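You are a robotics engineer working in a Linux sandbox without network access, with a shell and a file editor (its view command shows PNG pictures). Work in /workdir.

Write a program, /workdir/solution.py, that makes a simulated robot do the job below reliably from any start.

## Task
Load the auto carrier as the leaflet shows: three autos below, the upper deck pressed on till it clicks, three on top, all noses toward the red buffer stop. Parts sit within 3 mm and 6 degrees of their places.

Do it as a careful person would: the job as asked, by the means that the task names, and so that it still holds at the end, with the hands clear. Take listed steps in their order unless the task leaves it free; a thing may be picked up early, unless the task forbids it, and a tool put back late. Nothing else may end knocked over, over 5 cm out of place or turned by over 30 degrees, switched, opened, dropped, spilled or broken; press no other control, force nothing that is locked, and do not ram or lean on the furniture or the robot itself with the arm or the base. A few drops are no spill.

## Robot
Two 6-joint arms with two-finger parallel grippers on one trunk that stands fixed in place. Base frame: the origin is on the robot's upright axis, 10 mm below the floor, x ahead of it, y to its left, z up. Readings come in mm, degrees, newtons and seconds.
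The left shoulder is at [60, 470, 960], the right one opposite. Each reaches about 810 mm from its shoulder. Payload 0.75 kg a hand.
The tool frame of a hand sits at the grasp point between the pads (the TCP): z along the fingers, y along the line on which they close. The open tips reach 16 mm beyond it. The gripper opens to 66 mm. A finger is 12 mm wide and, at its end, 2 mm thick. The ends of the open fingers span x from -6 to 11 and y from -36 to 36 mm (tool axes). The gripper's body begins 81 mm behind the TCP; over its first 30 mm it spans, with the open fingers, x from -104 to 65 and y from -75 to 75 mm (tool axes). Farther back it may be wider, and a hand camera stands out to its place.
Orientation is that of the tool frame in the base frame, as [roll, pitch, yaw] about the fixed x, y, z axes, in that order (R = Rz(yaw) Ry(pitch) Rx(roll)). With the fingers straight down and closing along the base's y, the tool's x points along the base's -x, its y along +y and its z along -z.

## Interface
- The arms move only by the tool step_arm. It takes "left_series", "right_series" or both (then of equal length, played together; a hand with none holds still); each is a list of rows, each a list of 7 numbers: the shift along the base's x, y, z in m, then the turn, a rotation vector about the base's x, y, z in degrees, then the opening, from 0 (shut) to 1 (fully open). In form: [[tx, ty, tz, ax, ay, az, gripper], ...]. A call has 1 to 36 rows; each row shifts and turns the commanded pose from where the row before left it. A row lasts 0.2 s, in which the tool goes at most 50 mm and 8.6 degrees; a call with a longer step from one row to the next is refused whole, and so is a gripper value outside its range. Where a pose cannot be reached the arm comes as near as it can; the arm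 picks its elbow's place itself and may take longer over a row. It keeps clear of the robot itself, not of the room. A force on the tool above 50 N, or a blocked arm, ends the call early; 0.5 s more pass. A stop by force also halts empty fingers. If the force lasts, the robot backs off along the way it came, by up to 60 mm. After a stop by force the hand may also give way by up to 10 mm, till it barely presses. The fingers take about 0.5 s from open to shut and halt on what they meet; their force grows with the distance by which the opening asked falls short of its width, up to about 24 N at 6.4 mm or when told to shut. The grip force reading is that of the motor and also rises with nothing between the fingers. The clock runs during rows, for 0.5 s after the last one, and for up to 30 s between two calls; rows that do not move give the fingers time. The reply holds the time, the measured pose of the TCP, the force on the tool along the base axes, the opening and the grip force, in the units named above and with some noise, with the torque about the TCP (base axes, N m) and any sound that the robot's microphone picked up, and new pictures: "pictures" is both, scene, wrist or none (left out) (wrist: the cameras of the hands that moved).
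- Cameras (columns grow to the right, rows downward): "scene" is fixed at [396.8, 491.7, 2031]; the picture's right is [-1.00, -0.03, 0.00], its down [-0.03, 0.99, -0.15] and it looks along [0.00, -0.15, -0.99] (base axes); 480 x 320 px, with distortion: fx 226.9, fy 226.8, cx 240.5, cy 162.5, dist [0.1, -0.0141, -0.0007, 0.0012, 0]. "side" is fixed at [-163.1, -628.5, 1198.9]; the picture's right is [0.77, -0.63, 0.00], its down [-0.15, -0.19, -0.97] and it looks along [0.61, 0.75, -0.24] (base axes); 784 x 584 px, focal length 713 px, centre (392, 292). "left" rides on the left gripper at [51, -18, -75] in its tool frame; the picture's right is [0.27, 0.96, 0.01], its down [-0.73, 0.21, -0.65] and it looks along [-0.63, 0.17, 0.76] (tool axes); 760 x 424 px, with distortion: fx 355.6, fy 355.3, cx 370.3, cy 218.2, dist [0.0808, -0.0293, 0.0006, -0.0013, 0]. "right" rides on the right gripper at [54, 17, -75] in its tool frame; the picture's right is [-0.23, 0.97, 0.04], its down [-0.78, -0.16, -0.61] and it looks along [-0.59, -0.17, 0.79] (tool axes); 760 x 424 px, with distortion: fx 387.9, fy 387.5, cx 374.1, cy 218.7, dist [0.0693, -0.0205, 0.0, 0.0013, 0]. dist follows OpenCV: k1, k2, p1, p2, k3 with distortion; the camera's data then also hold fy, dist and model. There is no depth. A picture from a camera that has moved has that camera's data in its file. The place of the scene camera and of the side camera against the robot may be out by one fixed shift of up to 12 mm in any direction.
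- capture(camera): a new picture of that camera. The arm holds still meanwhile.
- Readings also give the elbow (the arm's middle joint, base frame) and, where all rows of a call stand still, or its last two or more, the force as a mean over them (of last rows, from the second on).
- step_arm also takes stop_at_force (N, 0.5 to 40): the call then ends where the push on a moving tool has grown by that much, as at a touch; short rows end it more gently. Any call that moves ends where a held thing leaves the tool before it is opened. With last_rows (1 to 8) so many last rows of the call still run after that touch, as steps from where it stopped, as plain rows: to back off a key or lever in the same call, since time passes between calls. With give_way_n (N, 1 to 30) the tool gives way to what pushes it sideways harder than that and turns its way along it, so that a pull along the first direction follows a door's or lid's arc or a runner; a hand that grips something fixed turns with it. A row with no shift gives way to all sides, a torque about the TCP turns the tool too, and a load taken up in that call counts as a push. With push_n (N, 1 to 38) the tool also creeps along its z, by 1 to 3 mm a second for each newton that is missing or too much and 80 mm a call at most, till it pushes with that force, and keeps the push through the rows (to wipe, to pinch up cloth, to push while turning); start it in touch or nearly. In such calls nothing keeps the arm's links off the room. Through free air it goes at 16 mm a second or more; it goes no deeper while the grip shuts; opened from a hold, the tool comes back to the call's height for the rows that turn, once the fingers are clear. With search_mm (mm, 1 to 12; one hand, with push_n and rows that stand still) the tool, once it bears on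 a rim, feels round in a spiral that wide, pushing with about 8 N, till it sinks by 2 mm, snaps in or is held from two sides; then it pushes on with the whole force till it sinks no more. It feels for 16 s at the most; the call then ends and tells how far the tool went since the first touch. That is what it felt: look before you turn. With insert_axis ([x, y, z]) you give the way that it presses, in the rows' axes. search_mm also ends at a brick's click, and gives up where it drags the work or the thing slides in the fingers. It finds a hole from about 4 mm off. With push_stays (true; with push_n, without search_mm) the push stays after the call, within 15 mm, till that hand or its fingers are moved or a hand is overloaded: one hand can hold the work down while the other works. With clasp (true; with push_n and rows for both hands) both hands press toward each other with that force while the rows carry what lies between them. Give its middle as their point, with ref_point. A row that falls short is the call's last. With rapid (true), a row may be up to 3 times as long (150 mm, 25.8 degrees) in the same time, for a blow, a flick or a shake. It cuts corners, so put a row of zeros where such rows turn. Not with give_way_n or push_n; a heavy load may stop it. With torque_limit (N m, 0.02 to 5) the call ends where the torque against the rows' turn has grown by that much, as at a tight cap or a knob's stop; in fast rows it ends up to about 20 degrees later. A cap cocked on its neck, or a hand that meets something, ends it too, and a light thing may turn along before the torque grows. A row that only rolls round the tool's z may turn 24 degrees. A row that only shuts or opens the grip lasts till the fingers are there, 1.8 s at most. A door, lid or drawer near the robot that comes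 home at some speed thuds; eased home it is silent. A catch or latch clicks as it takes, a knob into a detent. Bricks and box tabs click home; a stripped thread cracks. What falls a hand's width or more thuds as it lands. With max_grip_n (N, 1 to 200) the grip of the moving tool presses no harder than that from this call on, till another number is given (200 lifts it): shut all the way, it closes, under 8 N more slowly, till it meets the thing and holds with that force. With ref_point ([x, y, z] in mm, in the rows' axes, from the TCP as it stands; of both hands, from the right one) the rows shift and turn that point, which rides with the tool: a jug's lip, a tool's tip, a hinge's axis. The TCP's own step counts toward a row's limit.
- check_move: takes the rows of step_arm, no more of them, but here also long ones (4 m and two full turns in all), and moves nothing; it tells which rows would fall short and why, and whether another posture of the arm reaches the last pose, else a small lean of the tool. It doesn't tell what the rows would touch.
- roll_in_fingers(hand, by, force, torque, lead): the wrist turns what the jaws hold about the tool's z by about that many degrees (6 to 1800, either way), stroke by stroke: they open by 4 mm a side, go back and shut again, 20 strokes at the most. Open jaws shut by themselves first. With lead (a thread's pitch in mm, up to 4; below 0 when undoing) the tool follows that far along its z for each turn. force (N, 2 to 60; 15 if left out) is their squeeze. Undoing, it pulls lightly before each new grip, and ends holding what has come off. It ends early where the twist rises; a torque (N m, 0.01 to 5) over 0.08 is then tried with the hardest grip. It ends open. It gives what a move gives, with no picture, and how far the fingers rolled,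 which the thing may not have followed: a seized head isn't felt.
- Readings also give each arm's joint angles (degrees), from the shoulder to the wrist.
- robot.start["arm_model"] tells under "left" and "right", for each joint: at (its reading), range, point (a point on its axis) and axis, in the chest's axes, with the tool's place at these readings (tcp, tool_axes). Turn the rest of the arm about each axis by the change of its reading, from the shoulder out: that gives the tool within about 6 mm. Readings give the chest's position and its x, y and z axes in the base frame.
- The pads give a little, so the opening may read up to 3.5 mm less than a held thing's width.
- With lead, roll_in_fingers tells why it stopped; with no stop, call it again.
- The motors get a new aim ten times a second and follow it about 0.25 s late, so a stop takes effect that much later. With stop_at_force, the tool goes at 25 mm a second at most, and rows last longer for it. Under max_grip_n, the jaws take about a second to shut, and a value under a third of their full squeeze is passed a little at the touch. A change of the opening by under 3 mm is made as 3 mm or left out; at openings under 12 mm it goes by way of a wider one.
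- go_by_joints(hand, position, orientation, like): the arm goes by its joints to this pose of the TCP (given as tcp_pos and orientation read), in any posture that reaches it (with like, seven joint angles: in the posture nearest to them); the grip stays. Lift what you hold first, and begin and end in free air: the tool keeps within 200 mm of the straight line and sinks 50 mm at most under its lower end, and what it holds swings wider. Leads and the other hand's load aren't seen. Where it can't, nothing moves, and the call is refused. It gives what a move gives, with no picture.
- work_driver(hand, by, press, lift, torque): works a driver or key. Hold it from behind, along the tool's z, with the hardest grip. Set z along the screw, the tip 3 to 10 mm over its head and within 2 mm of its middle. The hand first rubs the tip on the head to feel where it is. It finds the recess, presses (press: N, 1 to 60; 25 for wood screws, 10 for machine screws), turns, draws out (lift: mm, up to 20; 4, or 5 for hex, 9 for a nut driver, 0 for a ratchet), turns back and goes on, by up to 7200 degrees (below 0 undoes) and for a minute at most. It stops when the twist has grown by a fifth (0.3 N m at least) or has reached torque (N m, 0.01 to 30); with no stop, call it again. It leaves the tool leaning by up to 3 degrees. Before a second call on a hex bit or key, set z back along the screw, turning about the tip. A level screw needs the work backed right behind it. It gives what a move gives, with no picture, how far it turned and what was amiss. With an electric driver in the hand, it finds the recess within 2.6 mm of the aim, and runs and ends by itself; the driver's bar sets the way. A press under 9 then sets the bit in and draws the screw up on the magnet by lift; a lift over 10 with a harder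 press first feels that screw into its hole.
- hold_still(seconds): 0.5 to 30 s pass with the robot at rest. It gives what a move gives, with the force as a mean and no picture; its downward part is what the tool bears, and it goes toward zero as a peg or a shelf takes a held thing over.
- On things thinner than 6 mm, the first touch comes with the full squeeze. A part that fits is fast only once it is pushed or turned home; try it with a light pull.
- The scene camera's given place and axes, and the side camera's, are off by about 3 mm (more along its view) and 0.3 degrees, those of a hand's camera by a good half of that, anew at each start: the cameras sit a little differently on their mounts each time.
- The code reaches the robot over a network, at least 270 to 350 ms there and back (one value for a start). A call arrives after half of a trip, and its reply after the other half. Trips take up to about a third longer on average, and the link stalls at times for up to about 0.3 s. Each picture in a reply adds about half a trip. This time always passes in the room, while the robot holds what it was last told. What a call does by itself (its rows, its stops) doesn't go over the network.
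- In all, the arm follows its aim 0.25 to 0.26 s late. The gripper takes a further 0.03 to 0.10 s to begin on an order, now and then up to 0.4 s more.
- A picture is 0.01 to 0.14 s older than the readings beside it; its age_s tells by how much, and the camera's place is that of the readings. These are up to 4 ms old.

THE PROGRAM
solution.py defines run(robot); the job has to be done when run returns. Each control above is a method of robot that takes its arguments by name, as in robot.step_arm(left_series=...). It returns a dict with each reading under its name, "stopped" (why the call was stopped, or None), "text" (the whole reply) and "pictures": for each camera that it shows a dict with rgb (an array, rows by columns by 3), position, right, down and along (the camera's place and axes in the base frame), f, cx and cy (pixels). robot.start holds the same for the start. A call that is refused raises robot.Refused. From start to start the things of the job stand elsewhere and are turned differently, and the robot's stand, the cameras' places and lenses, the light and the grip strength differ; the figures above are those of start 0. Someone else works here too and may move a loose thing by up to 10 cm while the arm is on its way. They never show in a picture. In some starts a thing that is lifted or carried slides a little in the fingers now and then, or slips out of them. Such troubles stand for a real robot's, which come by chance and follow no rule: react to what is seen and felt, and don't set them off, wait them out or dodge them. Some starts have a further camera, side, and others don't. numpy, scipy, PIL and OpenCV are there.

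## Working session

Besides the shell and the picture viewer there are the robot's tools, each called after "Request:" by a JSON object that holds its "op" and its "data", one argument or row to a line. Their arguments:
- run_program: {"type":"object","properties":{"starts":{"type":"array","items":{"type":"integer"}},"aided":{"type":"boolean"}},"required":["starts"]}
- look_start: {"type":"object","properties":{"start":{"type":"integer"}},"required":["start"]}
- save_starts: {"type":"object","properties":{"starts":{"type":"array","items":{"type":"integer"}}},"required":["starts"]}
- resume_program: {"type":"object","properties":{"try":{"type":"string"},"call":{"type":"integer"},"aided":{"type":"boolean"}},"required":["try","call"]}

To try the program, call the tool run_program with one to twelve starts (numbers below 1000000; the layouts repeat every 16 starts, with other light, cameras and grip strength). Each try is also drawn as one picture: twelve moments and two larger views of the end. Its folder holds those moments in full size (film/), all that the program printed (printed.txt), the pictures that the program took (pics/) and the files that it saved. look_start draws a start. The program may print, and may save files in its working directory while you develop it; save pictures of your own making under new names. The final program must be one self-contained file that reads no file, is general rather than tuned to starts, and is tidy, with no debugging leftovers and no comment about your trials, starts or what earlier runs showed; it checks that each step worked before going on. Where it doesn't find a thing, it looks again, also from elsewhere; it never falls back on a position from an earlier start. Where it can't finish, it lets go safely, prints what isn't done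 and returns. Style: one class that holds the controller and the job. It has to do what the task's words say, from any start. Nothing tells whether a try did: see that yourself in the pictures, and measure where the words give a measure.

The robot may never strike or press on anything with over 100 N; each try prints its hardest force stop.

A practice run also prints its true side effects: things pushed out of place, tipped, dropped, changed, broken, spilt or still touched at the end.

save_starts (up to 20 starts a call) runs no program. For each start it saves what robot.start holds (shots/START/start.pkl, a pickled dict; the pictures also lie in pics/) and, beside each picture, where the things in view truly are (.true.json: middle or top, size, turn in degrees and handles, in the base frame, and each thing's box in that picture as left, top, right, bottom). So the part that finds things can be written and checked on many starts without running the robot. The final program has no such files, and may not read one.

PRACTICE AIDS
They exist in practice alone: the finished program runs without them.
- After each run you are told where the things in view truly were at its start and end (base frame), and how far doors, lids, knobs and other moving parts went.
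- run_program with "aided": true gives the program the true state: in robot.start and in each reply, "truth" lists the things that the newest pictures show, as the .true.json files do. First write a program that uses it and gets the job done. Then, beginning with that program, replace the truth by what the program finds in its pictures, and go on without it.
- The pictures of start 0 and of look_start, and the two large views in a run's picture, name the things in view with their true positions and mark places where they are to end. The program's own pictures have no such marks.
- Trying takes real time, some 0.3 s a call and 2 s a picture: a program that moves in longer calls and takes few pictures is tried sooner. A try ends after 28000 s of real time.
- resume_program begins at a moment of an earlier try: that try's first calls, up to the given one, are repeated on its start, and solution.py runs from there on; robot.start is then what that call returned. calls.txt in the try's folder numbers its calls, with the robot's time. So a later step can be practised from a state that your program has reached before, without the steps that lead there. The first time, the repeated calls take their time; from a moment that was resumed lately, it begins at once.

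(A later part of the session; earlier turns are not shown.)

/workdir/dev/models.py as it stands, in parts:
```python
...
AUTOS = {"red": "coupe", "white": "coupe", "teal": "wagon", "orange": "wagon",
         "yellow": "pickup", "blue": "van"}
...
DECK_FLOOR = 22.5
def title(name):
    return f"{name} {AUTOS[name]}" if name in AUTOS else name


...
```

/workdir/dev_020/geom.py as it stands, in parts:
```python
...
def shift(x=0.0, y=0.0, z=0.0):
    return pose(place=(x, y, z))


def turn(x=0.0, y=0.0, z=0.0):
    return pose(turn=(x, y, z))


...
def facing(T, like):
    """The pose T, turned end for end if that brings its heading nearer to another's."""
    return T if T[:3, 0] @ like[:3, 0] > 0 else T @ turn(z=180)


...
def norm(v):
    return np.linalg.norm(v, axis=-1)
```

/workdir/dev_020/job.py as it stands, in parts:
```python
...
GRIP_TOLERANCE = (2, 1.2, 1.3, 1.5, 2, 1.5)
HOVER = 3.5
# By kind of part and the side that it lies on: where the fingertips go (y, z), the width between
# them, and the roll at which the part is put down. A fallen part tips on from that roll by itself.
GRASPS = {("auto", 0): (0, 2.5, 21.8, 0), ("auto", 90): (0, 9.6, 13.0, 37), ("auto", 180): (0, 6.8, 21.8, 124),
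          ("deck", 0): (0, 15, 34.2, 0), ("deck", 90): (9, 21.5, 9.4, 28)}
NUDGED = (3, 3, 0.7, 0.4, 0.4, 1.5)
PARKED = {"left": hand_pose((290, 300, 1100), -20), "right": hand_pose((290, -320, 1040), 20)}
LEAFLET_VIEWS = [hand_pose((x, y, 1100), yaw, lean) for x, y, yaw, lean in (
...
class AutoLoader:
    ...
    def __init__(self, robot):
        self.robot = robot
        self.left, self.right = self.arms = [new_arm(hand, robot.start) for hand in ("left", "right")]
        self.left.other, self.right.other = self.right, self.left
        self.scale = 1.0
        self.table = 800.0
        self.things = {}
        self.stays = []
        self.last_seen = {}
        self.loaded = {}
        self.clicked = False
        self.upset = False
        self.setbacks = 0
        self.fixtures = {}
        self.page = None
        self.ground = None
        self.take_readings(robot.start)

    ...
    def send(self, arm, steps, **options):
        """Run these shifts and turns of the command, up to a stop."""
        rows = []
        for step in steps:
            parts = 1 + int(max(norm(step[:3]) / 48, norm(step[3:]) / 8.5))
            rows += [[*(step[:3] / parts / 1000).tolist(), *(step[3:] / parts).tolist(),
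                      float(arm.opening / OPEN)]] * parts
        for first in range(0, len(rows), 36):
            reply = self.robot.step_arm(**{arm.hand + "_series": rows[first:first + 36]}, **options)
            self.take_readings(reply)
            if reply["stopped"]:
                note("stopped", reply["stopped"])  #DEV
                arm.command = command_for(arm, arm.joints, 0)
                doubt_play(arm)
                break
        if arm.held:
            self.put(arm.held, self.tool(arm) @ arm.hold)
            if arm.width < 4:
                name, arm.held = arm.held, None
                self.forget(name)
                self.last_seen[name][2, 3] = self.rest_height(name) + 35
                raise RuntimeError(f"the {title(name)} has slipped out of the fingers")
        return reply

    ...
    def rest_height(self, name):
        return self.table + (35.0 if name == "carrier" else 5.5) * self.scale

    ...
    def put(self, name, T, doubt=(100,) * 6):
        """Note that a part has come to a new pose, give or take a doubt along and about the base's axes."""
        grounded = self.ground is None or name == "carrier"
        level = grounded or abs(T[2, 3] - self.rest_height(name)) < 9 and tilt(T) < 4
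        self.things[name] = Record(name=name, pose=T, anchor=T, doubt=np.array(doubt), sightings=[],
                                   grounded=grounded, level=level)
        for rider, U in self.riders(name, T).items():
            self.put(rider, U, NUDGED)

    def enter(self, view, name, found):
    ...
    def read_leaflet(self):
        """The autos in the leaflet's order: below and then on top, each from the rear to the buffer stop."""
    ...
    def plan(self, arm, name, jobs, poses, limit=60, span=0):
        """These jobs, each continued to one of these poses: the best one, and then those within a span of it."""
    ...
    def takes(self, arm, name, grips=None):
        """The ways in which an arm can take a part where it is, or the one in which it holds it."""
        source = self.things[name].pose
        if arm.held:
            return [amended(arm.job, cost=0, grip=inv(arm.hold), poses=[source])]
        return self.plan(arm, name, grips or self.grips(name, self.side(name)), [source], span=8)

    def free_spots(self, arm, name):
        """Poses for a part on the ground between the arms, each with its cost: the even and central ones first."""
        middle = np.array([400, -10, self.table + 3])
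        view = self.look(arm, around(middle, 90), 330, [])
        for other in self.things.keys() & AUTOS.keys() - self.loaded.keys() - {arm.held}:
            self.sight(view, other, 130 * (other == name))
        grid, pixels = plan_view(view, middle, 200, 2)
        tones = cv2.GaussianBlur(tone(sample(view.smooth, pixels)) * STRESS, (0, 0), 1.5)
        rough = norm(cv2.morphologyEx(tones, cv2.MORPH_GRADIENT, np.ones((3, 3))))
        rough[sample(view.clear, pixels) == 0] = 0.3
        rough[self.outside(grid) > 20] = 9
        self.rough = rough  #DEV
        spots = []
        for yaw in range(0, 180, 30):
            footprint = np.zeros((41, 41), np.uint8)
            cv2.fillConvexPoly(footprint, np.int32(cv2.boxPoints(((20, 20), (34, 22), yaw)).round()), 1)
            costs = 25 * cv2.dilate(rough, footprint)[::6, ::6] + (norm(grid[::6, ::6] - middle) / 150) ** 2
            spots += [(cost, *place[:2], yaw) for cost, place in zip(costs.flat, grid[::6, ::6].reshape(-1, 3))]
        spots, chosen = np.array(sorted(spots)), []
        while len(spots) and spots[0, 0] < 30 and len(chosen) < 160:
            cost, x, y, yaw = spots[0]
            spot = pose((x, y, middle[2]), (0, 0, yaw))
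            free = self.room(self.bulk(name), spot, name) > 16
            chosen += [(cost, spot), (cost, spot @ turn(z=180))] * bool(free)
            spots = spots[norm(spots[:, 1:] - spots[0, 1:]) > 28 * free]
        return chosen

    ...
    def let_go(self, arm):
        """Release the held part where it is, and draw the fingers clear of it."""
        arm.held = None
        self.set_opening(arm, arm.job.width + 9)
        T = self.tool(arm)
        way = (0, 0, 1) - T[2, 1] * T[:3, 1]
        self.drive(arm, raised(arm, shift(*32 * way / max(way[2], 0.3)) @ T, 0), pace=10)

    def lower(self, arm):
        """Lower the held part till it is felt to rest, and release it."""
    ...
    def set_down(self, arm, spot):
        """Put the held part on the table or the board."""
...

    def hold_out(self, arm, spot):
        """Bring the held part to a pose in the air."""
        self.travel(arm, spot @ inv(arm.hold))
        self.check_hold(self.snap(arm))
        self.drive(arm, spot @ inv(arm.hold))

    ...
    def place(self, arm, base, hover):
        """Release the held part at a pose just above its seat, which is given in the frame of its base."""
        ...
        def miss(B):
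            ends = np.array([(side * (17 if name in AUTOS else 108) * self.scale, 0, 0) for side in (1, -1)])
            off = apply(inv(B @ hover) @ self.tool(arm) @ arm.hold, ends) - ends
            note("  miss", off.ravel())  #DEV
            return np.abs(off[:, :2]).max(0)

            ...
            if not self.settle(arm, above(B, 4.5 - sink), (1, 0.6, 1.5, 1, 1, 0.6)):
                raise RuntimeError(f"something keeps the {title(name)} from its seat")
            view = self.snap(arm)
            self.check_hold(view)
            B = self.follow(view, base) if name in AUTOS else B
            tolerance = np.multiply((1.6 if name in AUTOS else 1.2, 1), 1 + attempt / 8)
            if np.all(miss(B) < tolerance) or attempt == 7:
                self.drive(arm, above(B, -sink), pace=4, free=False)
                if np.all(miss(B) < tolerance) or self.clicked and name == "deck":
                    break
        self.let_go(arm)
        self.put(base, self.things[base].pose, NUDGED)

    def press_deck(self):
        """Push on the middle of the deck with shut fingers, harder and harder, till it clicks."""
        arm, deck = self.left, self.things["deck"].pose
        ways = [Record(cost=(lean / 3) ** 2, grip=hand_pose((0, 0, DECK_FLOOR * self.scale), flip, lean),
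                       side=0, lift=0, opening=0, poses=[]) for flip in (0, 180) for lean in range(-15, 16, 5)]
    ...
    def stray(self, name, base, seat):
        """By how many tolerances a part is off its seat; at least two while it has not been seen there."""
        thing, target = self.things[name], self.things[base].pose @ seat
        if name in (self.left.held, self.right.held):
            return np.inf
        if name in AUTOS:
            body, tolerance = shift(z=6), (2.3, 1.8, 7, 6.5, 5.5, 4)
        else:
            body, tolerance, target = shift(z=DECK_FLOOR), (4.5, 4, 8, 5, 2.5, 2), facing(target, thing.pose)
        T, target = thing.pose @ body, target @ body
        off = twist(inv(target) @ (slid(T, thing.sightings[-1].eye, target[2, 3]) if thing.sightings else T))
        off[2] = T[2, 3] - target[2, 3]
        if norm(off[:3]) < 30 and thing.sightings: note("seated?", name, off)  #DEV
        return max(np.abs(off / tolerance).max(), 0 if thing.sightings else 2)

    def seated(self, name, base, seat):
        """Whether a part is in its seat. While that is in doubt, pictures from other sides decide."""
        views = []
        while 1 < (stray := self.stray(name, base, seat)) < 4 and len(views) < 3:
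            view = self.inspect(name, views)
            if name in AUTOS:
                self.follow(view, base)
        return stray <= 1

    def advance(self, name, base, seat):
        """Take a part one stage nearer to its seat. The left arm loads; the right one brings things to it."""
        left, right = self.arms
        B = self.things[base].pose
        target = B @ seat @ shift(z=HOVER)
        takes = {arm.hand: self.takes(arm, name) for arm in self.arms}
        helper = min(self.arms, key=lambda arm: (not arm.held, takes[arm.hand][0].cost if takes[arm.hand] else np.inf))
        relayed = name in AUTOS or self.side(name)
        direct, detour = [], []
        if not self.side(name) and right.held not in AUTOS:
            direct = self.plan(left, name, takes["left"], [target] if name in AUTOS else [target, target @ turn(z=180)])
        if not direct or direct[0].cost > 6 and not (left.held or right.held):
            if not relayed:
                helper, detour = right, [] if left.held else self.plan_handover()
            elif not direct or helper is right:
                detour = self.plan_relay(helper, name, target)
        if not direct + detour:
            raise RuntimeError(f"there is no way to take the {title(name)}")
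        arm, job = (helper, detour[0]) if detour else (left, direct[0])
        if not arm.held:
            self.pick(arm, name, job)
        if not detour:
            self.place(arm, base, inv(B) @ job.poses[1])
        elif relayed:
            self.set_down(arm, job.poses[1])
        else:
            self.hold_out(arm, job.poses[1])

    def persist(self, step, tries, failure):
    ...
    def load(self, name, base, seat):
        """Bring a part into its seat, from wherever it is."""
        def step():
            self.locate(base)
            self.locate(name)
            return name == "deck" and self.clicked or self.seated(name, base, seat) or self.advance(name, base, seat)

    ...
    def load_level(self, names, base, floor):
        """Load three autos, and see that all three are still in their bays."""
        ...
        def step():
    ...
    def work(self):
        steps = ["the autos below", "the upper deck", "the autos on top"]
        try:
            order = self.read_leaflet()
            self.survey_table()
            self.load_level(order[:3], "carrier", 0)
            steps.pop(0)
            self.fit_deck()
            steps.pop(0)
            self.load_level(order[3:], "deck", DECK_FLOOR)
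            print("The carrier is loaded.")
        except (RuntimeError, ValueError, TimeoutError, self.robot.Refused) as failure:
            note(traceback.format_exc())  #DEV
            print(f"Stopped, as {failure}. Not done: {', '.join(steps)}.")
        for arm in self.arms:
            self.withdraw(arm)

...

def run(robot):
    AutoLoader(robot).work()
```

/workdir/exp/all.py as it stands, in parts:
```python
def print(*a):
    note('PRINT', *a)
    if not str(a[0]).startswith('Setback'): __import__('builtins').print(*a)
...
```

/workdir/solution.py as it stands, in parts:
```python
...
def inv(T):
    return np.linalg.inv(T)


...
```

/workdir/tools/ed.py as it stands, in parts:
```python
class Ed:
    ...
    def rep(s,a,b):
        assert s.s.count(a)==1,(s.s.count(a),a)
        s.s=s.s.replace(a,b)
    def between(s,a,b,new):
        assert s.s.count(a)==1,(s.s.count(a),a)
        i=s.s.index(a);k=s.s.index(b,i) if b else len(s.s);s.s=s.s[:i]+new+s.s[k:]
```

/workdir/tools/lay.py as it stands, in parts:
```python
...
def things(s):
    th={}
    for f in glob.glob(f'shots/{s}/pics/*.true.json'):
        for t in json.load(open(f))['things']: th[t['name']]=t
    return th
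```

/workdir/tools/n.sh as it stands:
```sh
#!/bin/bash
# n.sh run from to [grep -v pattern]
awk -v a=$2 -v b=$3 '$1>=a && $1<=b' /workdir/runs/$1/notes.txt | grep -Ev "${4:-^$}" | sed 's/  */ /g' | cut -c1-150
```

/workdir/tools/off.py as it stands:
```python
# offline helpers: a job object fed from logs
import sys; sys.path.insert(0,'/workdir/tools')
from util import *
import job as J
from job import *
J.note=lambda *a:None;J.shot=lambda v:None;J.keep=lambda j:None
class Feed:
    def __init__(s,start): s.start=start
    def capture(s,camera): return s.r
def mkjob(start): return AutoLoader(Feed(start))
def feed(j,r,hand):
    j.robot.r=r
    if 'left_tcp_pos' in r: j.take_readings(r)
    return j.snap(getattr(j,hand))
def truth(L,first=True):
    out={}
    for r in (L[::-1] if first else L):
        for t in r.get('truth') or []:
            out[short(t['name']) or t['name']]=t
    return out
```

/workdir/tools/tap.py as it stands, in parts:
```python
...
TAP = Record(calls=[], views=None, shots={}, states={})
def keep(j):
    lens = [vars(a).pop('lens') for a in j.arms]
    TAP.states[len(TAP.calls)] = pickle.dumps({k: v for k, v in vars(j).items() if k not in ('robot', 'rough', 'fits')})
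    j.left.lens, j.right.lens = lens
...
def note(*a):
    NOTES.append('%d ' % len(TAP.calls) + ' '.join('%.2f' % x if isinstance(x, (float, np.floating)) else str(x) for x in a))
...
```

```bash
cd /workdir; export OMP_NUM_THREADS=1 OPENBLAS_NUM_THREADS=1; python3 - <<'E'
import sys; sys.path.insert(0,'tools')
from ed import Ed
with Ed('dev/job.py') as e:
    e.rep('''NUDGED = (3, 3, 0.7, 0.4, 0.4, 1.5)
''','''NUDGED, SHAKEN = (3, 3, 0.7, 0.4, 0.4, 1.5), (4, 4, 2, 6, 6, 6)
''')
    e.rep('''        self.loaded = {}
        self.clicked = False
        self.upset''','''        self.order = []
        self.loaded = {}
        self.placed = []
        self.clicked = False
        self.upset''')
    e.rep('''            self.put(rider, U, NUDGED)
''','''            self.put(rider, U, SHAKEN if rider in AUTOS else NUDGED)

    def nudge(self, name):
        """Note that a part and its load may have been shifted a little."""
        if name in self.things:
            self.put(name, self.things[name].pose, NUDGED)
''')
    e.rep('''                self.last_seen[name][2, 3] = self.rest_height(name) + 35
''','''                self.last_seen[name][2, 3] = self.rest_height(name) + 35
                self.nudge("carrier")
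''')
    e.rep('''                if np.all(miss(B) < tolerance) or self.clicked and name == "deck":
                    break
        self.let_go(arm)
        self.put(base, self.things[base].pose, NUDGED)
''','''                if np.all(miss(B) < tolerance) or self.clicked and name == "deck":
                    break
                if name == "deck" and miss(B).max() > 3.5:
                    self.nudge(base)
                    raise RuntimeError("the deck has dragged on the carrier")
        self.let_go(arm)
        self.nudge(base)
        self.placed.append(name)
''')
    e.rep('''        """By how many tolerances a part is off its seat; at least two while it has not been seen there."""
''','''        """By how many tolerances a part is off its seat; at least two while it has not been seen there.

        The tolerances lie well within the job's, and widen a little for a part that was placed again.
        """
''')
    e.rep('''            body, tolerance = shift(z=6), (2.3, 1.8, 7, 6.5, 5.5, 4)
        else:
            body, tolerance, target = shift(z=DECK_FLOOR), (4.5, 4, 8, 5, 2.5, 2), facing(target, thing.pose)
''','''            body, tolerance = shift(z=6), (2.6, 2.6, 12, 7, 4, 2.7)
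        else:
            body, tolerance = shift(z=DECK_FLOOR), (3.3, 3.3, 3, 6, 1.3, 0.75)
            target = facing(target, thing.pose) @ shift(z=UNPRESSED)
''')
    e.rep('''        return max(np.abs(off / tolerance).max(), 0 if thing.sightings else 2)
''','''        leeway = min(0.92 + 0.08 * self.placed.count(name), 1.3)
        return max(norm(off / tolerance) / leeway, 0 if thing.sightings else 2)
''')
    e.rep("HOVER = 3.5\n","HOVER = 3.5\nUNPRESSED = 1.3\n")
    e.rep("< 4 and len(views) < 3","< 5 and len(views) < 3")
    e.rep('''    def advance(self, name, base, seat):''','''    def in_order(self):
        """Whether all that has been loaded is still in its seat."""
        return all(name in self.things and self.seated(name, *seat) for name, seat in self.loaded.items())

    def advance(self, name, base, seat):''')
    e.rep('''        if not detour:
            self.place(arm, base, inv(B) @ job.poses[1])
        elif relayed:
            self.set_down(arm, job.poses[1])
        else:
            self.hold_out(arm, job.poses[1])
''','''        if detour:
            (self.set_down if relayed else self.hold_out)(arm, job.poses[1])
        elif name in AUTOS or self.in_order():
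            self.place(arm, base, inv(B) @ job.poses[1])
        else:
            self.lay_aside(arm)
            self.load_level(self.order[:3], "carrier", 0)
''')
    e.rep('''    def hold_out(self, arm, spot):''','''    def lay_aside(self, arm):
        """Put the held part on a free spot."""
        for _, spot in self.free_spots(arm, arm.held):
            for job in self.plan(arm, arm.held, self.takes(arm, arm.held), [spot], 8):
                return self.set_down(arm, job.poses[1])
        raise RuntimeError(f"there is no room to put the {title(arm.held)} down")

    def hold_out(self, arm, spot):''')
    e.rep('''            order = self.read_leaflet()''','''            self.order = self.read_leaflet()''')
    e.rep('''self.load_level(order[:3], "carrier", 0)
            steps''','''self.load_level(self.order[:3], "carrier", 0)
            steps''')
    e.rep('''self.load_level(order[3:]''','''self.load_level(self.order[3:]''')
    e.between('''        try:
            if arm.held:
                self.lower(arm)''','''def run(robot)''','''        for step in (self.lay_aside, self.lower, self.open_wide, self.park):
            try:
                if bool(arm.held) == (step in (self.lay_aside, self.lower)):
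                    step(arm)
            except (RuntimeError, ValueError, self.robot.Refused) as setback:
                print(f"Setback: {setback}.")


''')
    e.rep('''        spots = []
        for yaw in range(0, 180, 30):
            footprint = np.zeros((41, 41), np.uint8)
            cv2.fillConvexPoly(footprint, np.int32(cv2.boxPoints(((20, 20), (34, 22), yaw)).round()), 1)
''','''        spots, half = [], 20 if name in AUTOS else 58
        for yaw in range(0, 180, 30):
            footprint = np.zeros((2 * half + 1,) * 2, np.uint8)
            cv2.fillConvexPoly(footprint, np.int32(cv2.boxPoints(((half, half), (2 * half - 6, 22), yaw)).round()), 1)
''')
E
tail -22 dev/job.py; cat tools/p3.py tools/ed.py tools/resume.py
```

```text
            self.fit_deck()
            steps.pop(0)
            self.load_level(self.order[3:], "deck", DECK_FLOOR)
            print("The carrier is loaded.")
        except (RuntimeError, ValueError, TimeoutError, self.robot.Refused) as failure:
            note(traceback.format_exc())  #DEV
            print(f"Stopped, as {failure}. Not done: {', '.join(steps)}.")
        for arm in self.arms:
            self.withdraw(arm)

    def withdraw(self, arm):
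        """Put down whatever the hand still holds, and take it clear."""
        for step in (self.lay_aside, self.lower, self.open_wide, self.park):
            try:
                if bool(arm.held) == (step in (self.lay_aside, self.lower)):
                    step(arm)
            except (RuntimeError, ValueError, self.robot.Refused) as setback:
                print(f"Setback: {setback}.")


def run(robot):
    AutoLoader(robot).work()
from stand import *
for s in range(16):
    j=layout(s)
    j.fixtures["clutter"] = CLUTTER, facing(j.things["deck"].pose, turn(z=90))
    C=j.things['carrier'].pose;c=lambda p:'%.0f'%p[0].cost if p else '-'
    a=j.plan(j.left,'deck',j.takes(j.left,'deck'),[C,C@turn(z=180)]);b=j.plan_handover()
    print(s,'deck',c(a),c(b),'bays',*[c(j.plan(j.left,'red',j.grips('red'),[U@shift(x,0,z)])) for U in (C,C@turn(z=180)) for z in (2,24) for x in BAYS],'takes',*[c(j.takes(j.right,n)) for n in AUTOS])
class Ed:
    def __init__(s,p): s.p='/workdir/'+p;s.s=open(s.p).read()
    def __enter__(s): return s
    def __exit__(s,t,*a):
        if t is None: open(s.p,'w').write(s.s)
    def rep(s,a,b):
        assert s.s.count(a)==1,(s.s.count(a),a)
        s.s=s.s.replace(a,b)
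    def between(s,a,b,new):
        assert s.s.count(a)==1,(s.s.count(a),a)
        i=s.s.index(a);k=s.s.index(b,i) if b else len(s.s);s.s=s.s[:i]+new+s.s[k:]
# resume.py exp.py RUN:call [RUN:call ...] : dev build whose restored(robot) gives the job as it was after that call
import sys; sys.path.insert(0,'/workdir/tools')
from replay import *
import base64,zlib,build,replay as RP
from multiprocessing import Pool
def state(a):
    run,call=a.split(':');call=int(call);f=f'/tmp/state_{run}_{call}.pkl'
    if not os.path.exists(f):
        spec=importlib.util.spec_from_file_location('S',f'runs/{run}/solution.py');S=importlib.util.module_from_spec(spec);spec.loader.exec_module(S)
        L=load('runs/'+run);keep={};S.TAP.calls.append(L[0])
        class R(Replay):
            def __getattr__(s,name):
                if s.i==call-1: keep.update({x.hand:(x.command.copy(),x.opening) for x in S.TAP.job.arms})
                return Replay.__getattr__(s,name)
        try: S.main(R(L,call))
        except End: pass
        j=S.TAP.job
        if not L[call]['stopped']:
            for x in j.arms: x.command,x.opening=keep[x.hand]
        pickle.dump((L[call]['left_tcp_pos'],{k:v for k,v in j.__dict__.items() if k not in('robot','rough')}),open(f,'wb'))
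    return pickle.load(open(f,'rb'))
st=Pool(2).map(state,sys.argv[2:],1)
s=build.build('dev',sys.argv[1])
s+='''
def restored(robot):
    import base64, zlib
    states = pickle.loads(zlib.decompress(base64.b64decode(%r)))
    j = AutoLoader.__new__(AutoLoader); TAP.job = j
    j.__dict__.update(min(states, key=lambda s: norm(np.subtract(s[0], robot.start['left_tcp_pos'])))[1]); j.robot = robot
    return j
'''%base64.b64encode(zlib.compress(pickle.dumps(st))).decode()
open('solution.py','w').write(s)
```

```bash
cd /workdir; python3 - <<'E'
import sys; sys.path.insert(0,'tools')
from ed import Ed
with Ed('dev/job.py') as e:
    e.between('''        for step in (self.lay_aside, self.lower, self.open_wide''','''def run(robot)''','''        for put_down in (self.lay_aside, self.lower):
            if arm.held:
                self.attempt(put_down, arm)
        self.attempt(self.open_wide, arm)
        self.attempt(self.park, arm)


''')
    e.between('''    def persist(self, step''','''    def load(self, name''','''    def attempt(self, step, *arguments):
        """What a step reports, or None if it meets with a setback."""
        try:
            return step(*arguments)
        except (RuntimeError, ValueError, self.robot.Refused) as setback:
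            note("SETBACK", setback if isinstance(setback, RuntimeError) else traceback.format_exc())  #DEV
            print(f"Setback: {setback}.")
            self.upset = True
            self.setbacks += 1
            return None

    def persist(self, step, tries, failure):
        """Repeat a step till it reports that its aim is reached."""
        for _ in range(tries):
            keep(self)  #DEV
            if self.attempt(step):
                self.setbacks = 0
                return
        raise TimeoutError(failure)

''')
E
cat exp/all.py tools/build.py tools/tap.py; grep -n "attempt" dev/job.py
```

```text
def print(*a):
    note('PRINT', *a)
    if not str(a[0]).startswith('Setback'): __import__('builtins').print(*a)
def main(robot):
    TAP.job = j = AutoLoader(robot)
    j.work()
# build.py final | dev [extra.py] [out]
import sys,re
def build(mode,extra=None):
    rd=lambda f:open('/workdir/'+f).read()
    head=rd('dev/head.py') if __import__('os').path.exists('/workdir/dev/head.py') else ''
    parts=[head+rd('dev/geom.py').split('# ---- BEGIN\n')[0].rstrip()]
    for f in ['geom','vision','models','leaflet','arms','job']:
        try: parts.append(rd(f'dev/{f}.py').split('# ---- BEGIN\n')[1].rstrip())
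        except FileNotFoundError: pass
    s='\n\n\n'.join(parts)+'\n'
    if mode=='final': return ''.join(l for l in s.splitlines(True) if not l.rstrip().endswith('#DEV'))
    s+=rd('tools/tap.py')
    s+=rd(extra) if extra else '\nmain = run\n'
    return s+'\ndef run(robot): tapped(robot, main)\n'
if __name__=='__main__':
    open('/workdir/solution.py','w').write(build(sys.argv[1],*sys.argv[2:3]))
# ---- BEGIN
import pickle, time, traceback
NOTES = []
TAP = Record(calls=[], views=None, shots={}, states={})
def keep(j):
    lens = [vars(a).pop('lens') for a in j.arms]
    TAP.states[len(TAP.calls)] = pickle.dumps({k: v for k, v in vars(j).items() if k not in ('robot', 'rough', 'fits')})
    j.left.lens, j.right.lens = lens
np.set_printoptions(suppress=True, precision=2, linewidth=220)
def note(*a):
    NOTES.append('%d ' % len(TAP.calls) + ' '.join('%.2f' % x if isinstance(x, (float, np.floating)) else str(x) for x in a))
def shot(view):
    view.call = len(TAP.calls)
    TAP.shots[view.call] = (view.pose, view.fits)
    if TAP.views is not None: TAP.views.append(view)
def packed(reply):
    out = dict(reply); out['pictures'] = {}
    for k, v in (reply.get('pictures') or {}).items():
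        j = cv2.imencode('.jpg', np.asarray(v['rgb'])[..., ::-1], [cv2.IMWRITE_JPEG_QUALITY, 96, cv2.IMWRITE_JPEG_SAMPLING_FACTOR, cv2.IMWRITE_JPEG_SAMPLING_FACTOR_444])[1]
        out['pictures'][k] = dict(v, rgb=j)
    return out
def unpacked(reply):
    return dict(reply, pictures={k: dict(v, rgb=np.ascontiguousarray(cv2.imdecode(v['rgb'], 1)[..., ::-1])) for k, v in reply['pictures'].items()})
class Tap:
    def __init__(s, robot):
        s.r = robot; s.Refused = robot.Refused; TAP.calls.clear(); NOTES.clear()
        s.first = packed(robot.start); s.start = unpacked(s.first)
    def __getattr__(s, name):
        def call(**kw):
            rep = packed(getattr(s.r, name)(**kw)); rep['call'] = (name, kw); TAP.calls.append(rep)
            return unpacked(rep)
        return call
def tapped(robot, main):
    t = Tap(robot); t0 = time.time(); c0 = time.process_time()
    try: main(t)
    except Exception: print(traceback.format_exc()[-90:]); note(traceback.format_exc())
    finally:
        pickle.dump([t.first] + TAP.calls, open('log.pkl', 'wb')); pickle.dump((TAP.shots, TAP.states), open('dbg.pkl', 'wb')); open('notes.txt', 'w').write('\n'.join(NOTES) + '\n')
        print('calls', len(TAP.calls), 'pics', sum(bool(c['pictures']) for c in TAP.calls), 'real %.0f cpu %.0f' % (time.time() - t0, time.process_time() - c0))
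110:        for attempt in range(8):
113:            if np.all(np.abs(miss) < np.multiply(tolerance, 1 + attempt / 6)):
830:        for attempt in range(8):
836:            tolerance = np.multiply((1.6 if name in AUTOS else 1.2, 1), 1 + attempt / 8)
837:            if np.all(miss(B) < tolerance) or attempt == 7:
933:    def attempt(self, step, *arguments):
948:            if self.attempt(step):
1010:                self.attempt(put_down, arm)
1011:        self.attempt(self.open_wide, arm)
1012:        self.attempt(self.park, arm)
```

```bash
cd /workdir; grep -c BODIES dev/leaflet.py; cat > exp/sab.py <<'E'
def print(*a):
    note('PRINT', *a)
    if not str(a[0]).startswith('Setback'): __import__('builtins').print(*a)
class Sab(AutoLoader):
    def place(self, arm, base, hover):
        name = arm.held
        if name not in self.placed:
            if name == 'deck': hover = hover @ shift(108) @ turn(z=1.3) @ shift(-108)
            if name == self.order[1]: hover = hover @ shift(0, 3.5, 2)
        super().place(arm, base, hover)
    def stray(self, name, base, seat):
        s = super().stray(name, base, seat)
        return 0 if name == self.order[1] and name in self.placed and 'deck' not in self.placed and self.things[name].sightings and s < 6 else s
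    def load_level(self, names, base, floor):
        if base == 'carrier': super().load_level(names, base, floor)
def main(robot):
    TAP.job = j = Sab(robot)
    j.work()
E
python3 tools/build.py dev exp/sab.py; python3 -c "import solution"
```

```text
0
```

Request:
{"op": "run_program", "data": {
  "starts": [60,62,55,57],
  "aided": true
}}

```text
start 60: the program ran to its end; ended at 444 s after 210 calls; force stops 0; side effects: none; picture: runs/021_start60/film.png
truly, at the start (base frame, mm): auto carrier middle [491.0, 179.0, 820.0], turned -127.0 degrees; red model coupe middle [369.0, -32.0, 815.0], turned 73.0 degrees; orange model wagon middle [412.0, -275.0, 815.0], turned -20.0 degrees; yellow model pickup middle [411.0, -30.0, 815.0], turned -85.0 degrees; blue model van middle [439.0, -118.0, 815.0], turned 105.0 degrees; white model coupe middle [460.0, -213.0, 815.0], turned 171.0 degrees; teal model wagon middle [397.0, -127.0, 815.0], turned 94.0 degrees; upper deck middle [516.0, -129.0, 820.0], turned 99.0 degrees; board of autos middle [456.0, -138.0, 804.0], turned -81.0 degrees; sliding door of the long model boxcar middle [675.0, 166.0, 834.0], slid to -0.0 (shut 0.0, open 26.0); tweezer leg middle [646.0, -129.0, 805.0], turned to -0.0 degrees (shut 0.0, open 3.0); plain end truck of the long model boxcar middle [682.0, 98.0, 810.0], turned to 0.0 degrees (shut -15.0, open 15.0); long model boxcar middle [691.0, 164.0, 830.0], turned -98.0 degrees; steel tweezers middle [653.0, -129.0, 802.0], turned 174.0 degrees; model auto transporter middle [678.0, -322.0, 890.0], turned -91.0 degrees; roofwalk model boxcar middle [725.0, 144.0, 829.0], turned -98.0 degrees
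truly, at the end (base frame, mm): auto carrier middle [490.0, 180.0, 820.0], turned -127.0 degrees; red model coupe middle [532.0, 237.0, 843.0], turned -126.0 degrees; orange model wagon middle [490.0, 181.0, 843.0], turned -127.0 degrees; yellow model pickup middle [448.0, 124.0, 843.0], turned -126.0 degrees; blue model van middle [439.0, -118.0, 815.0], turned 105.0 degrees; white model coupe middle [459.0, -213.0, 815.0], turned 171.0 degrees; teal model wagon middle [397.0, -127.0, 815.0], turned 94.0 degrees; upper deck middle [490.0, 180.0, 848.0], turned -127.0 degrees; board of autos middle [456.0, -138.0, 804.0], turned -81.0 degrees; model auto transporter middle [678.0, -322.0, 890.0], turned -91.0 degrees; auto carrier leaflet middle [550.0, 565.0, 927.0], turned -98.0 degrees; painting stand middle [678.0, -322.0, 855.0], turned -91.0 degrees
truly, parts that move: sliding door of the long model boxcar slides from 0 (shut) to 26 (open) mm: -0 at the start, -0 to -0 on the way, -0 at the end; tweezer leg turns from 0 (shut) to 3 (open) degrees: -0 at the start, -0 to -0 on the way, -0 at the end; plain end truck of the long model boxcar turns from -15 (shut) to 15 (open) degrees: 0 at the start, 0 to 0 on the way, 0 at the end; brake end truck of the long model boxcar turns from -15 (shut) to 15 (open) degrees: 0 at the start, 0 to 0 on the way, 0 at the end; inner brake end wheelset of the long model boxcar turns from 0 (shut) to 360 (open) degrees: 0 at the start, 0 to 0 on the way, 0 at the end; outer brake end wheelset of the long model boxcar turns from 0 (shut) to 360 (open) degrees: 0 at the start, 0 to 0 on the way, 0 at the end; inner plain end wheelset of the long model boxcar turns from 0 (shut) to 360 (open) degrees: 0 at the start, 0 to 0 on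 the way, 0 at the end; outer plain end wheelset of the long model boxcar turns from 0 (shut) to 360 (open) degrees: 0 at the start, 0 to 0 on the way, 0 at the end
The carrier is loaded.
calls 210 pics 62 real 474 cpu 60

start 62: the program ran to its end; ended at 623 s after 261 calls; force stops 0; side effects: none; picture: runs/021_start62/film.png
truly, at the start (base frame, mm): auto carrier middle [468.0, 225.0, 826.0], turned -5.0 degrees; red model coupe middle [321.0, -71.0, 817.0], turned -41.0 degrees; orange model wagon middle [321.0, -150.0, 819.0], turned 46.0 degrees; yellow model pickup middle [362.0, -230.0, 819.0], turned -156.0 degrees; blue model van middle [300.0, -236.0, 819.0], turned 109.0 degrees; white model coupe middle [339.0, 28.0, 818.0], turned 26.0 degrees; teal model wagon middle [388.0, -14.0, 819.0], turned -85.0 degrees; upper deck middle [482.0, -59.0, 824.0], turned -117.0 degrees; board of autos middle [398.0, -120.0, 808.0], turned -96.0 degrees; sliding door of the long model boxcar middle [626.0, 219.0, 839.0], slid to 0.0 (shut 0.0, open 26.0); plain end truck of the long model boxcar middle [633.0, 150.0, 815.0], turned to 0.0 degrees (shut -15.0, open 15.0); long model boxcar middle [642.0, 216.0, 835.0], turned -98.0 degrees; model auto transporter middle [591.0, -229.0, 893.0], turned -97.0 degrees; roofwalk model boxcar middle [677.0, 196.0, 834.0], turned -98.0 degrees; tweezer leg middle [595.0, -75.0, 810.0], turned to -0.0 degrees (shut 0.0, open 3.0); brake end truck of the long model boxcar middle [652.0, 283.0, 815.0], turned to 0.0 degrees (shut -15.0, open 15.0)
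truly, at the end (base frame, mm): auto carrier middle [468.0, 225.0, 826.0], turned -5.0 degrees; red model coupe middle [398.0, 231.0, 848.0], turned -6.0 degrees; orange model wagon middle [467.0, 225.0, 848.0], turned -5.0 degrees; yellow model pickup middle [536.0, 218.0, 849.0], turned -5.0 degrees; blue model van middle [300.0, -236.0, 819.0], turned 109.0 degrees; white model coupe middle [337.0, 29.0, 818.0], turned 26.0 degrees; teal model wagon middle [388.0, -13.0, 819.0], turned -85.0 degrees; upper deck middle [468.0, 225.0, 853.0], turned 175.0 degrees; board of autos middle [397.0, -121.0, 808.0], turned -96.0 degrees; model auto transporter middle [591.0, -229.0, 893.0], turned -97.0 degrees; kit box lid middle [531.0, -510.0, 852.0], turned -63.0 degrees; kit box middle [531.0, -510.0, 834.0], turned -63.0 degrees; painting stand middle [591.0, -229.0, 859.0], turned -97.0 degrees; sliding door of the long model boxcar middle [626.0, 219.0, 839.0], slid to 0.0 (shut 0.0, open 26.0); resin floor casting middle [662.0, -305.0, 807.0], turned -101.0 degrees
truly, parts that move: sliding door of the long model boxcar slides from 0 (shut) to 26 (open) mm: 0 at the start, 0 to 0 on the way, 0 at the end; plain end truck of the long model boxcar turns from -15 (shut) to 15 (open) degrees: 0 at the start, 0 to 0 on the way, -0 at the end; tweezer leg turns from 0 (shut) to 3 (open) degrees: -0 at the start, -0 to -0 on the way, -0 at the end; brake end truck of the long model boxcar turns from -15 (shut) to 15 (open) degrees: 0 at the start, 0 to 0 on the way, -0 at the end; outer brake end wheelset of the long model boxcar turns from 0 (shut) to 360 (open) degrees: 0 at the start, 0 to 0 on the way, 0 at the end; outer brake end wheelset of the roofwalk model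 box turns from 0 (shut) to 360 (open) degrees: 0 at the start, 0 to 0 on the way, 0 at the end; inner plain end wheelset of the long model boxcar turns from 0 (shut) to 360 (open) degrees: 0 at the start, 0 to 0 on the way, 0 at the end; inner brake end wheelset of the long model boxcar turns from 0 (shut) to 360 (open) degrees: 0 at the start, 0 to 0 on the way, 0 at the end
The carrier is loaded.
calls 261 pics 74 real 647 cpu 74

start 55: the program ran to its end; ended at 591 s after 244 calls; force stops 0; side effects: none; picture: runs/021_start55/film.png
truly, at the start (base frame, mm): auto carrier middle [447.0, 225.0, 815.0], turned 107.0 degrees; red model coupe middle [465.0, -250.0, 809.0], turned -124.0 degrees; orange model wagon middle [405.0, -59.0, 809.0], turned -69.0 degrees; yellow model pickup middle [464.0, -49.0, 809.0], turned 91.0 degrees; blue model van middle [473.0, -153.0, 809.0], turned -89.0 degrees; white model coupe middle [400.0, -228.0, 809.0], turned 130.0 degrees; teal model wagon middle [420.0, -135.0, 809.0], turned -82.0 degrees; upper deck middle [543.0, -176.0, 814.0], turned 104.0 degrees; sliding door of the long model boxcar middle [608.0, 191.0, 827.0], slid to 0.0 (shut 0.0, open 25.0); board of autos middle [474.0, -145.0, 798.0], turned -87.0 degrees; long model boxcar middle [624.0, 193.0, 823.0], turned -82.0 degrees; plain end truck of the long model boxcar middle [633.0, 130.0, 804.0], turned to 0.0 degrees (shut -15.0, open 15.0); brake end truck of the long model boxcar middle [615.0, 256.0, 804.0], turned to -0.0 degrees (shut -15.0, open 15.0); roofwalk model boxcar middle [663.0, 183.0, 824.0], turned -82.0 degrees; heavily chipped model boxcar middle [700.0, 189.0, 823.0], turned -83.0 degrees; paint-stained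 mixing cup middle [688.0, 290.0, 814.0], turned -83.0 degrees
truly, at the end (base frame, mm): auto carrier middle [442.0, 223.0, 815.0], turned 106.0 degrees; red model coupe middle [462.0, 153.0, 838.0], turned 106.0 degrees; orange model wagon middle [442.0, 223.0, 838.0], turned 106.0 degrees; yellow model pickup middle [422.0, 292.0, 838.0], turned 106.0 degrees; blue model van middle [473.0, -153.0, 809.0], turned -89.0 degrees; white model coupe middle [400.0, -228.0, 809.0], turned 130.0 degrees; teal model wagon middle [420.0, -135.0, 809.0], turned -82.0 degrees; upper deck middle [442.0, 223.0, 843.0], turned -74.0 degrees; board of autos middle [474.0, -145.0, 798.0], turned -87.0 degrees; auto carrier leaflet middle [382.0, 613.0, 917.0], turned -76.0 degrees; model auto transporter middle [686.0, -280.0, 896.0], turned -123.0 degrees; sliding door of the long model boxcar middle [608.0, 191.0, 827.0], slid to 0.0 (shut 0.0, open 25.0)
truly, parts that move: sliding door of the long model boxcar slides from 0 (shut) to 25 (open) mm: 0 at the start, 0 to 0 on the way, 0 at the end; plain end truck of the long model boxcar turns from -15 (shut) to 15 (open) degrees: 0 at the start, 0 to 0 on the way, 0 at the end; brake end truck of the long model boxcar turns from -15 (shut) to 15 (open) degrees: -0 at the start, -0 to -0 on the way, -0 at the end; tweezer leg turns from 0 (shut) to 3 (open) degrees: -0 at the start, -0 to -0 on the way, -0 at the end; inner brake end wheelset of the long model boxcar turns from 0 (shut) to 360 (open) degrees: 0 at the start, 0 to 0 on the way, 0 at the end; outer brake end wheelset of the long model boxcar turns from 0 (shut) to 360 (open) degrees: 0 at the start, 0 to 0 on the way, 0 at the end; inner plain end wheelset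 of the long model boxcar turns from 0 (shut) to 360 (open) degrees: 0 at the start, 0 to 0 on the way, 0 at the end; outer plain end wheelset of the long model boxcar turns from 0 (shut) to 360 (open) degrees: 0 at the start, 0 to 0 on the way, 0 at the end
The carrier is loaded.
calls 244 pics 70 real 596 cpu 68

start 57: the program ran to its end; ended at 1087 s after 475 calls; force stops 0; side effects: carrier deck on the floor; picture: runs/021_start57/film.png
truly, at the start (base frame, mm): auto carrier middle [467.0, 260.0, 811.0], turned 106.0 degrees; red model coupe middle [521.0, -202.0, 806.0], turned -40.0 degrees; teal model wagon middle [439.0, -65.0, 804.0], turned 9.0 degrees; yellow model pickup middle [516.0, -137.0, 806.0], turned -29.0 degrees; blue model van middle [458.0, -190.0, 804.0], turned 8.0 degrees; white model coupe middle [430.0, 13.0, 806.0], turned 107.0 degrees; orange model wagon middle [484.0, -1.0, 806.0], turned -61.0 degrees; upper deck middle [571.0, -90.0, 810.0], turned 105.0 degrees; board of autos middle [517.0, -99.0, 795.0], turned -80.0 degrees; sliding door of the long model boxcar middle [620.0, 303.0, 824.0], slid to 0.0 (shut 0.0, open 25.0); long model boxcar middle [635.0, 306.0, 821.0], turned -79.0 degrees; plain end truck of the long model boxcar middle [648.0, 243.0, 801.0], turned to 0.0 degrees (shut -15.0, open 15.0); brake end truck of the long model boxcar middle [623.0, 369.0, 801.0], turned to 0.0 degrees (shut -15.0, open 15.0); roofwalk model boxcar middle [674.0, 298.0, 820.0], turned -79.0 degrees; model auto transporter middle [722.0, -175.0, 893.0], turned -87.0 degrees; tweezer leg middle [677.0, -8.0, 796.0], turned to -0.0 degrees (shut 0.0, open 3.0)
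truly, at the end (base frame, mm): 
truly, parts that move: sliding door of the long model boxcar slides from 0 (shut) to 25 (open) mm: 0 at the start, 0 to 0 on the way, 0 at the end; plain end truck of the long model boxcar turns from -15 (shut) to 15 (open) degrees: 0 at the start, 0 to 0 on the way, 0 at the end; brake end truck of the long model boxcar turns from -15 (shut) to 15 (open) degrees: 0 at the start, 0 to 0 on the way, 0 at the end; tweezer leg turns from 0 (shut) to 3 (open) degrees: -0 at the start, -0 to -0 on the way, -0 at the end; inner plain end wheelset of the long model boxcar turns from 0 (shut) to 360 (open) degrees: 0 at the start, 0 to 0 on the way, 0 at the end; inner brake end wheelset of the long model boxcar turns from 0 (shut) to 360 (open) degrees: 0 at the start, 0 to 0 on the way, 0 at the end; outer brake end wheelset of the long model boxcar turns from 0 (shut) to 360 (open) degrees: 0 at the start, 0 to 0 on the way, 0 at the end; outer plain end wheelset of the long model boxcar turns from 0 (shut) to 360 (open) degrees: 0 at the start, 0 to 0 on the way, 0 at the end
Stopped, as the deck could not be put in its place. Not done: the upper deck, the autos on top.
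calls 475 pics 140 real 1247 cpu 161
```

```bash
cd /workdir; for s in 60 62 55 57; do echo == $s; awk '/pick .* deck/{f=1} f' runs/021_start$s/notes.txt | grep -E "pick|SETBACK|seated\? deck|push|heard" | sed 's/  */ /g' | cut -c1-95 | head -48; done
```

```text
== 60
116 pick right deck 4.81 side 0 roll (8, 0) [70. 0.97 14.73] lean -19.80 46
127 pick left deck 1.58 side 0 roll (0, 0) [-18. 0. 14.66] lean 25.00 46
155 seated? deck [-0.72 -4.3 -0.99 1.98 -0.15 1.51]
157 seated? deck [-0.22 -3.98 -1.08 2.24 -0.29 1.59]
159 seated? deck [-0.57 -4.13 -1.1 2.61 -0.23 1.61]
159 pick left deck 0.15 side 0 roll (0, 0) [ 0. 0. 14.66] lean 10.00 46
201 seated? deck [-0.56 -1.42 -0.05 2.28 0.08 0.06]
206 text heard: snap
206 push 8 [ 0.37 -0.34 -1.16 0.07 -0.29 -0.04]
== 62
133 pick right deck 4.61 side 0 roll (-4, 0) [-70. -0.49 14.41] lean -19.95 46
144 pick left deck 1.46 side 0 roll (-2, 0) [ 0. -0.24 14.4 ] lean 29.98 46
171 seated? deck [-0. -3.18 0.44 -0.34 0.47 1.26]
173 seated? deck [ 0.05 -2.46 0.29 -0.04 0.26 1.32]
175 seated? deck [ 0.16 -2.49 0.21 0.09 0.14 1.34]
175 pick left deck 0.02 side 0 roll (0, 0) [ 0. 0. 14.39] lean 10.00 46
209 pick left orange 6.24 side 0 roll (-8, 2) [ 0. -0.56 6.51] lean 19.80 34
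230 pick left deck 0.06 side 0 roll (0, 0) [ 0. 0. 14.4] lean 15.00 46
250 seated? deck [-0.4 -0.45 0.19 -0.17 0.09 0.07]
255 push 8 [ 1.96 -1.13 -0.71 -0.29 -0.21 -0.14]
256 push 16 [ 2.18 -1.29 -0.82 -0.4 -0.4 -0.12]
257 text heard: snap
257 push 23 [ 1.99 -0.92 -1.93 -0.52 -0.7 -0.18]
== 55
120 pick right deck 4.81 side 0 roll (8, 0) [70. 0.97 15.08] lean -19.80 47
131 pick left deck 1.73 side 0 roll (0, 0) [ 0. 0. 15.06] lean 35.00 47
154 seated? deck [-0.65 -6.15 0.22 2.38 -1.27 1.97]
156 seated? deck [ 0.99 -4.79 1.16 3.65 -1.66 1.88]
158 seated? deck [ 1.65 -4.37 1.41 4.01 -1.79 1.86]
158 pick left deck 0.00 side 0 roll (0, 0) [ 0. 0. 15.06] lean 10.00 47
191 pick left orange 5.53 side 0 roll (-4, 2) [ 8. -0.28 4.92] lean 14.96 35
212 pick left deck 0.30 side 0 roll (0, 0) [ 0. 0. 15.08] lean 10.00 47
231 seated? deck [-0.27 1.09 0.31 -0.05 -0.29 0.05]
237 push 8 [ 1.41 0.87 -0.48 -0.06 -0.48 0.19]
238 push 16 [ 1.61 0.87 -0.58 -0.18 -0.73 0.19]
239 text heard: snap
239 push 23 [ 1.61 0.96 -1.88 -0.3 -0.99 0.18]
== 57
299 pick right deck 6.23 side 0 roll (8, 0) [70. 0.97 14.68] lean -19.80 46
311 pick left deck 1.56 side 0 roll (0, 0) [-18. 0. 14.61] lean 25.00 46
313 SETBACK the deck is not where it was
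313 pick left deck 0.01 side 0 roll (0, 0) [ 0. 0. 14.61] lean 10.00 46
315 SETBACK the deck is not where it was
315 pick left deck 1.56 side 0 roll (0, 0) [ 0. 0. 14.61] lean 35.00 46
338 seated? deck [-0.63 -5.12 0.65 0.4 0.14 2.46]
340 seated? deck [-1.07 -4.67 0.39 1.61 -0.03 2.32]
342 seated? deck [-0.92 -4.61 0.36 1.82 -0.05 2.22]
342 pick left deck 0.06 side 0 roll (0, 0) [ 0. 0. 14.61] lean 5.00 46
362 SETBACK there is no room to put the deck down
371 SETBACK there is no room to put the deck down
380 SETBACK there is no room to put the deck down
389 SETBACK there is no room to put the deck down
398 SETBACK there is no room to put the deck down
407 SETBACK there is no room to put the deck down
416 SETBACK there is no room to put the deck down
425 SETBACK there is no room to put the deck down
434 SETBACK there is no room to put the deck down
443 SETBACK there is no room to put the deck down
445 SETBACK there is no room to put the deck down
473 text heard: thud, thud
```

```bash
cd /workdir; export OMP_NUM_THREADS=1 OPENBLAS_NUM_THREADS=1; grep -E "pick|SETBACK|heard" runs/021_start57/notes.txt | awk '$1<299' | sed 's/  */ /g' | cut -c1-60; tools/n.sh 021_start57 443 475 | cut -c1-80 | head -14; K=1 C=2 python3 tools/dv.py 021_start57:362,445
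```

```text
26 pick right red 2.56 side 0 roll (0, 0) [0. 0. 4.83] lean 
42 pick left red 0.77 side 0 roll (0, 0) [-0. -0. 3.66] lean
69 pick left red 7.81 side 0 roll (2, 0) [0. 0.14 6.39] lean
96 pick right teal 2.43 side 0 roll (0, 0) [0. 0. 5.2] lean 
110 pick left teal 0.58 side 0 roll (0, 0) [0. 0. 3.62] lean
133 pick right yellow 2.44 side 0 roll (0, 0) [0. 0. 5.2] le
148 pick left yellow 0.51 side 0 roll (0, 0) [0. 0. 3.62] le
159 SETBACK the carrier is not where it was
167 SETBACK something keeps the yellow pickup from its seat
167 PRINT Setback: something keeps the yellow pickup from it
173 SETBACK something keeps the yellow pickup from its seat
173 PRINT Setback: something keeps the yellow pickup from it
182 SETBACK something keeps the yellow pickup from its seat
182 PRINT Setback: something keeps the yellow pickup from it
191 SETBACK something keeps the yellow pickup from its seat
191 PRINT Setback: something keeps the yellow pickup from it
200 pick left yellow 1.51 side 0 roll (0, 0) [8. 0. 3.62] le
203 SETBACK the yellow pickup is not where it was
203 PRINT Setback: the yellow pickup is not where it was.
217 pick left yellow 8.95 side 0 roll (8, -2) [0. 0.56 5.32]
237 pick left red 8.73 side 0 roll (2, 0) [0. 0.14 7.66] lea
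257 SETBACK the teal wagon is not where it was put
259 pick left teal 0.91 side 0 roll (0, 0) [0. 0. 2.43] lean
443 see white 1 0.12 0.28 27 [-4.3 -1.37 -0.73 1.36 -0.94 -0.4 ] 
443 see orange 1 0.08 0.14 24 [-2.8 -4.77 0.64 -2.51 -5.76 2. ] 
443 SETBACK there is no room to put the deck down
443 PRINT Setback: there is no room to put the deck down.
443 Traceback (most recent call last):
443 PRINT Stopped, as the deck could not be put in its place. Not done: the uppe
444 drive left 3 [280.47 110.7 985.31] err [ 0.63 0.04 0.7 0.2 -0.03 -0.01]
445 see white 1 0.10 0.25 22 [-0.9 -3.01 0.54 0.87 -1.05 0.46] 
445 see orange 1 0.18 0.32 52 [ 3.29 -3.78 2.15 2.95 -0.83 3.17] 
445 SETBACK there is no room to put the deck down
445 PRINT Setback: there is no room to put the deck down.
446 drive left 3 [280.92 110.63 975.21] err [-0.32 -0.1 0.48 0.15 0.09 -0.16]
447 drive left 2 [280.92 110.63 969.21] err [-0.51 0.4 -0.08 -0.02 -0.03 0. ]
448 drive left 2 [280.92 110.63 963.21] err [-0.29 0.2 1.1 0.03 0.05 0.07]
```

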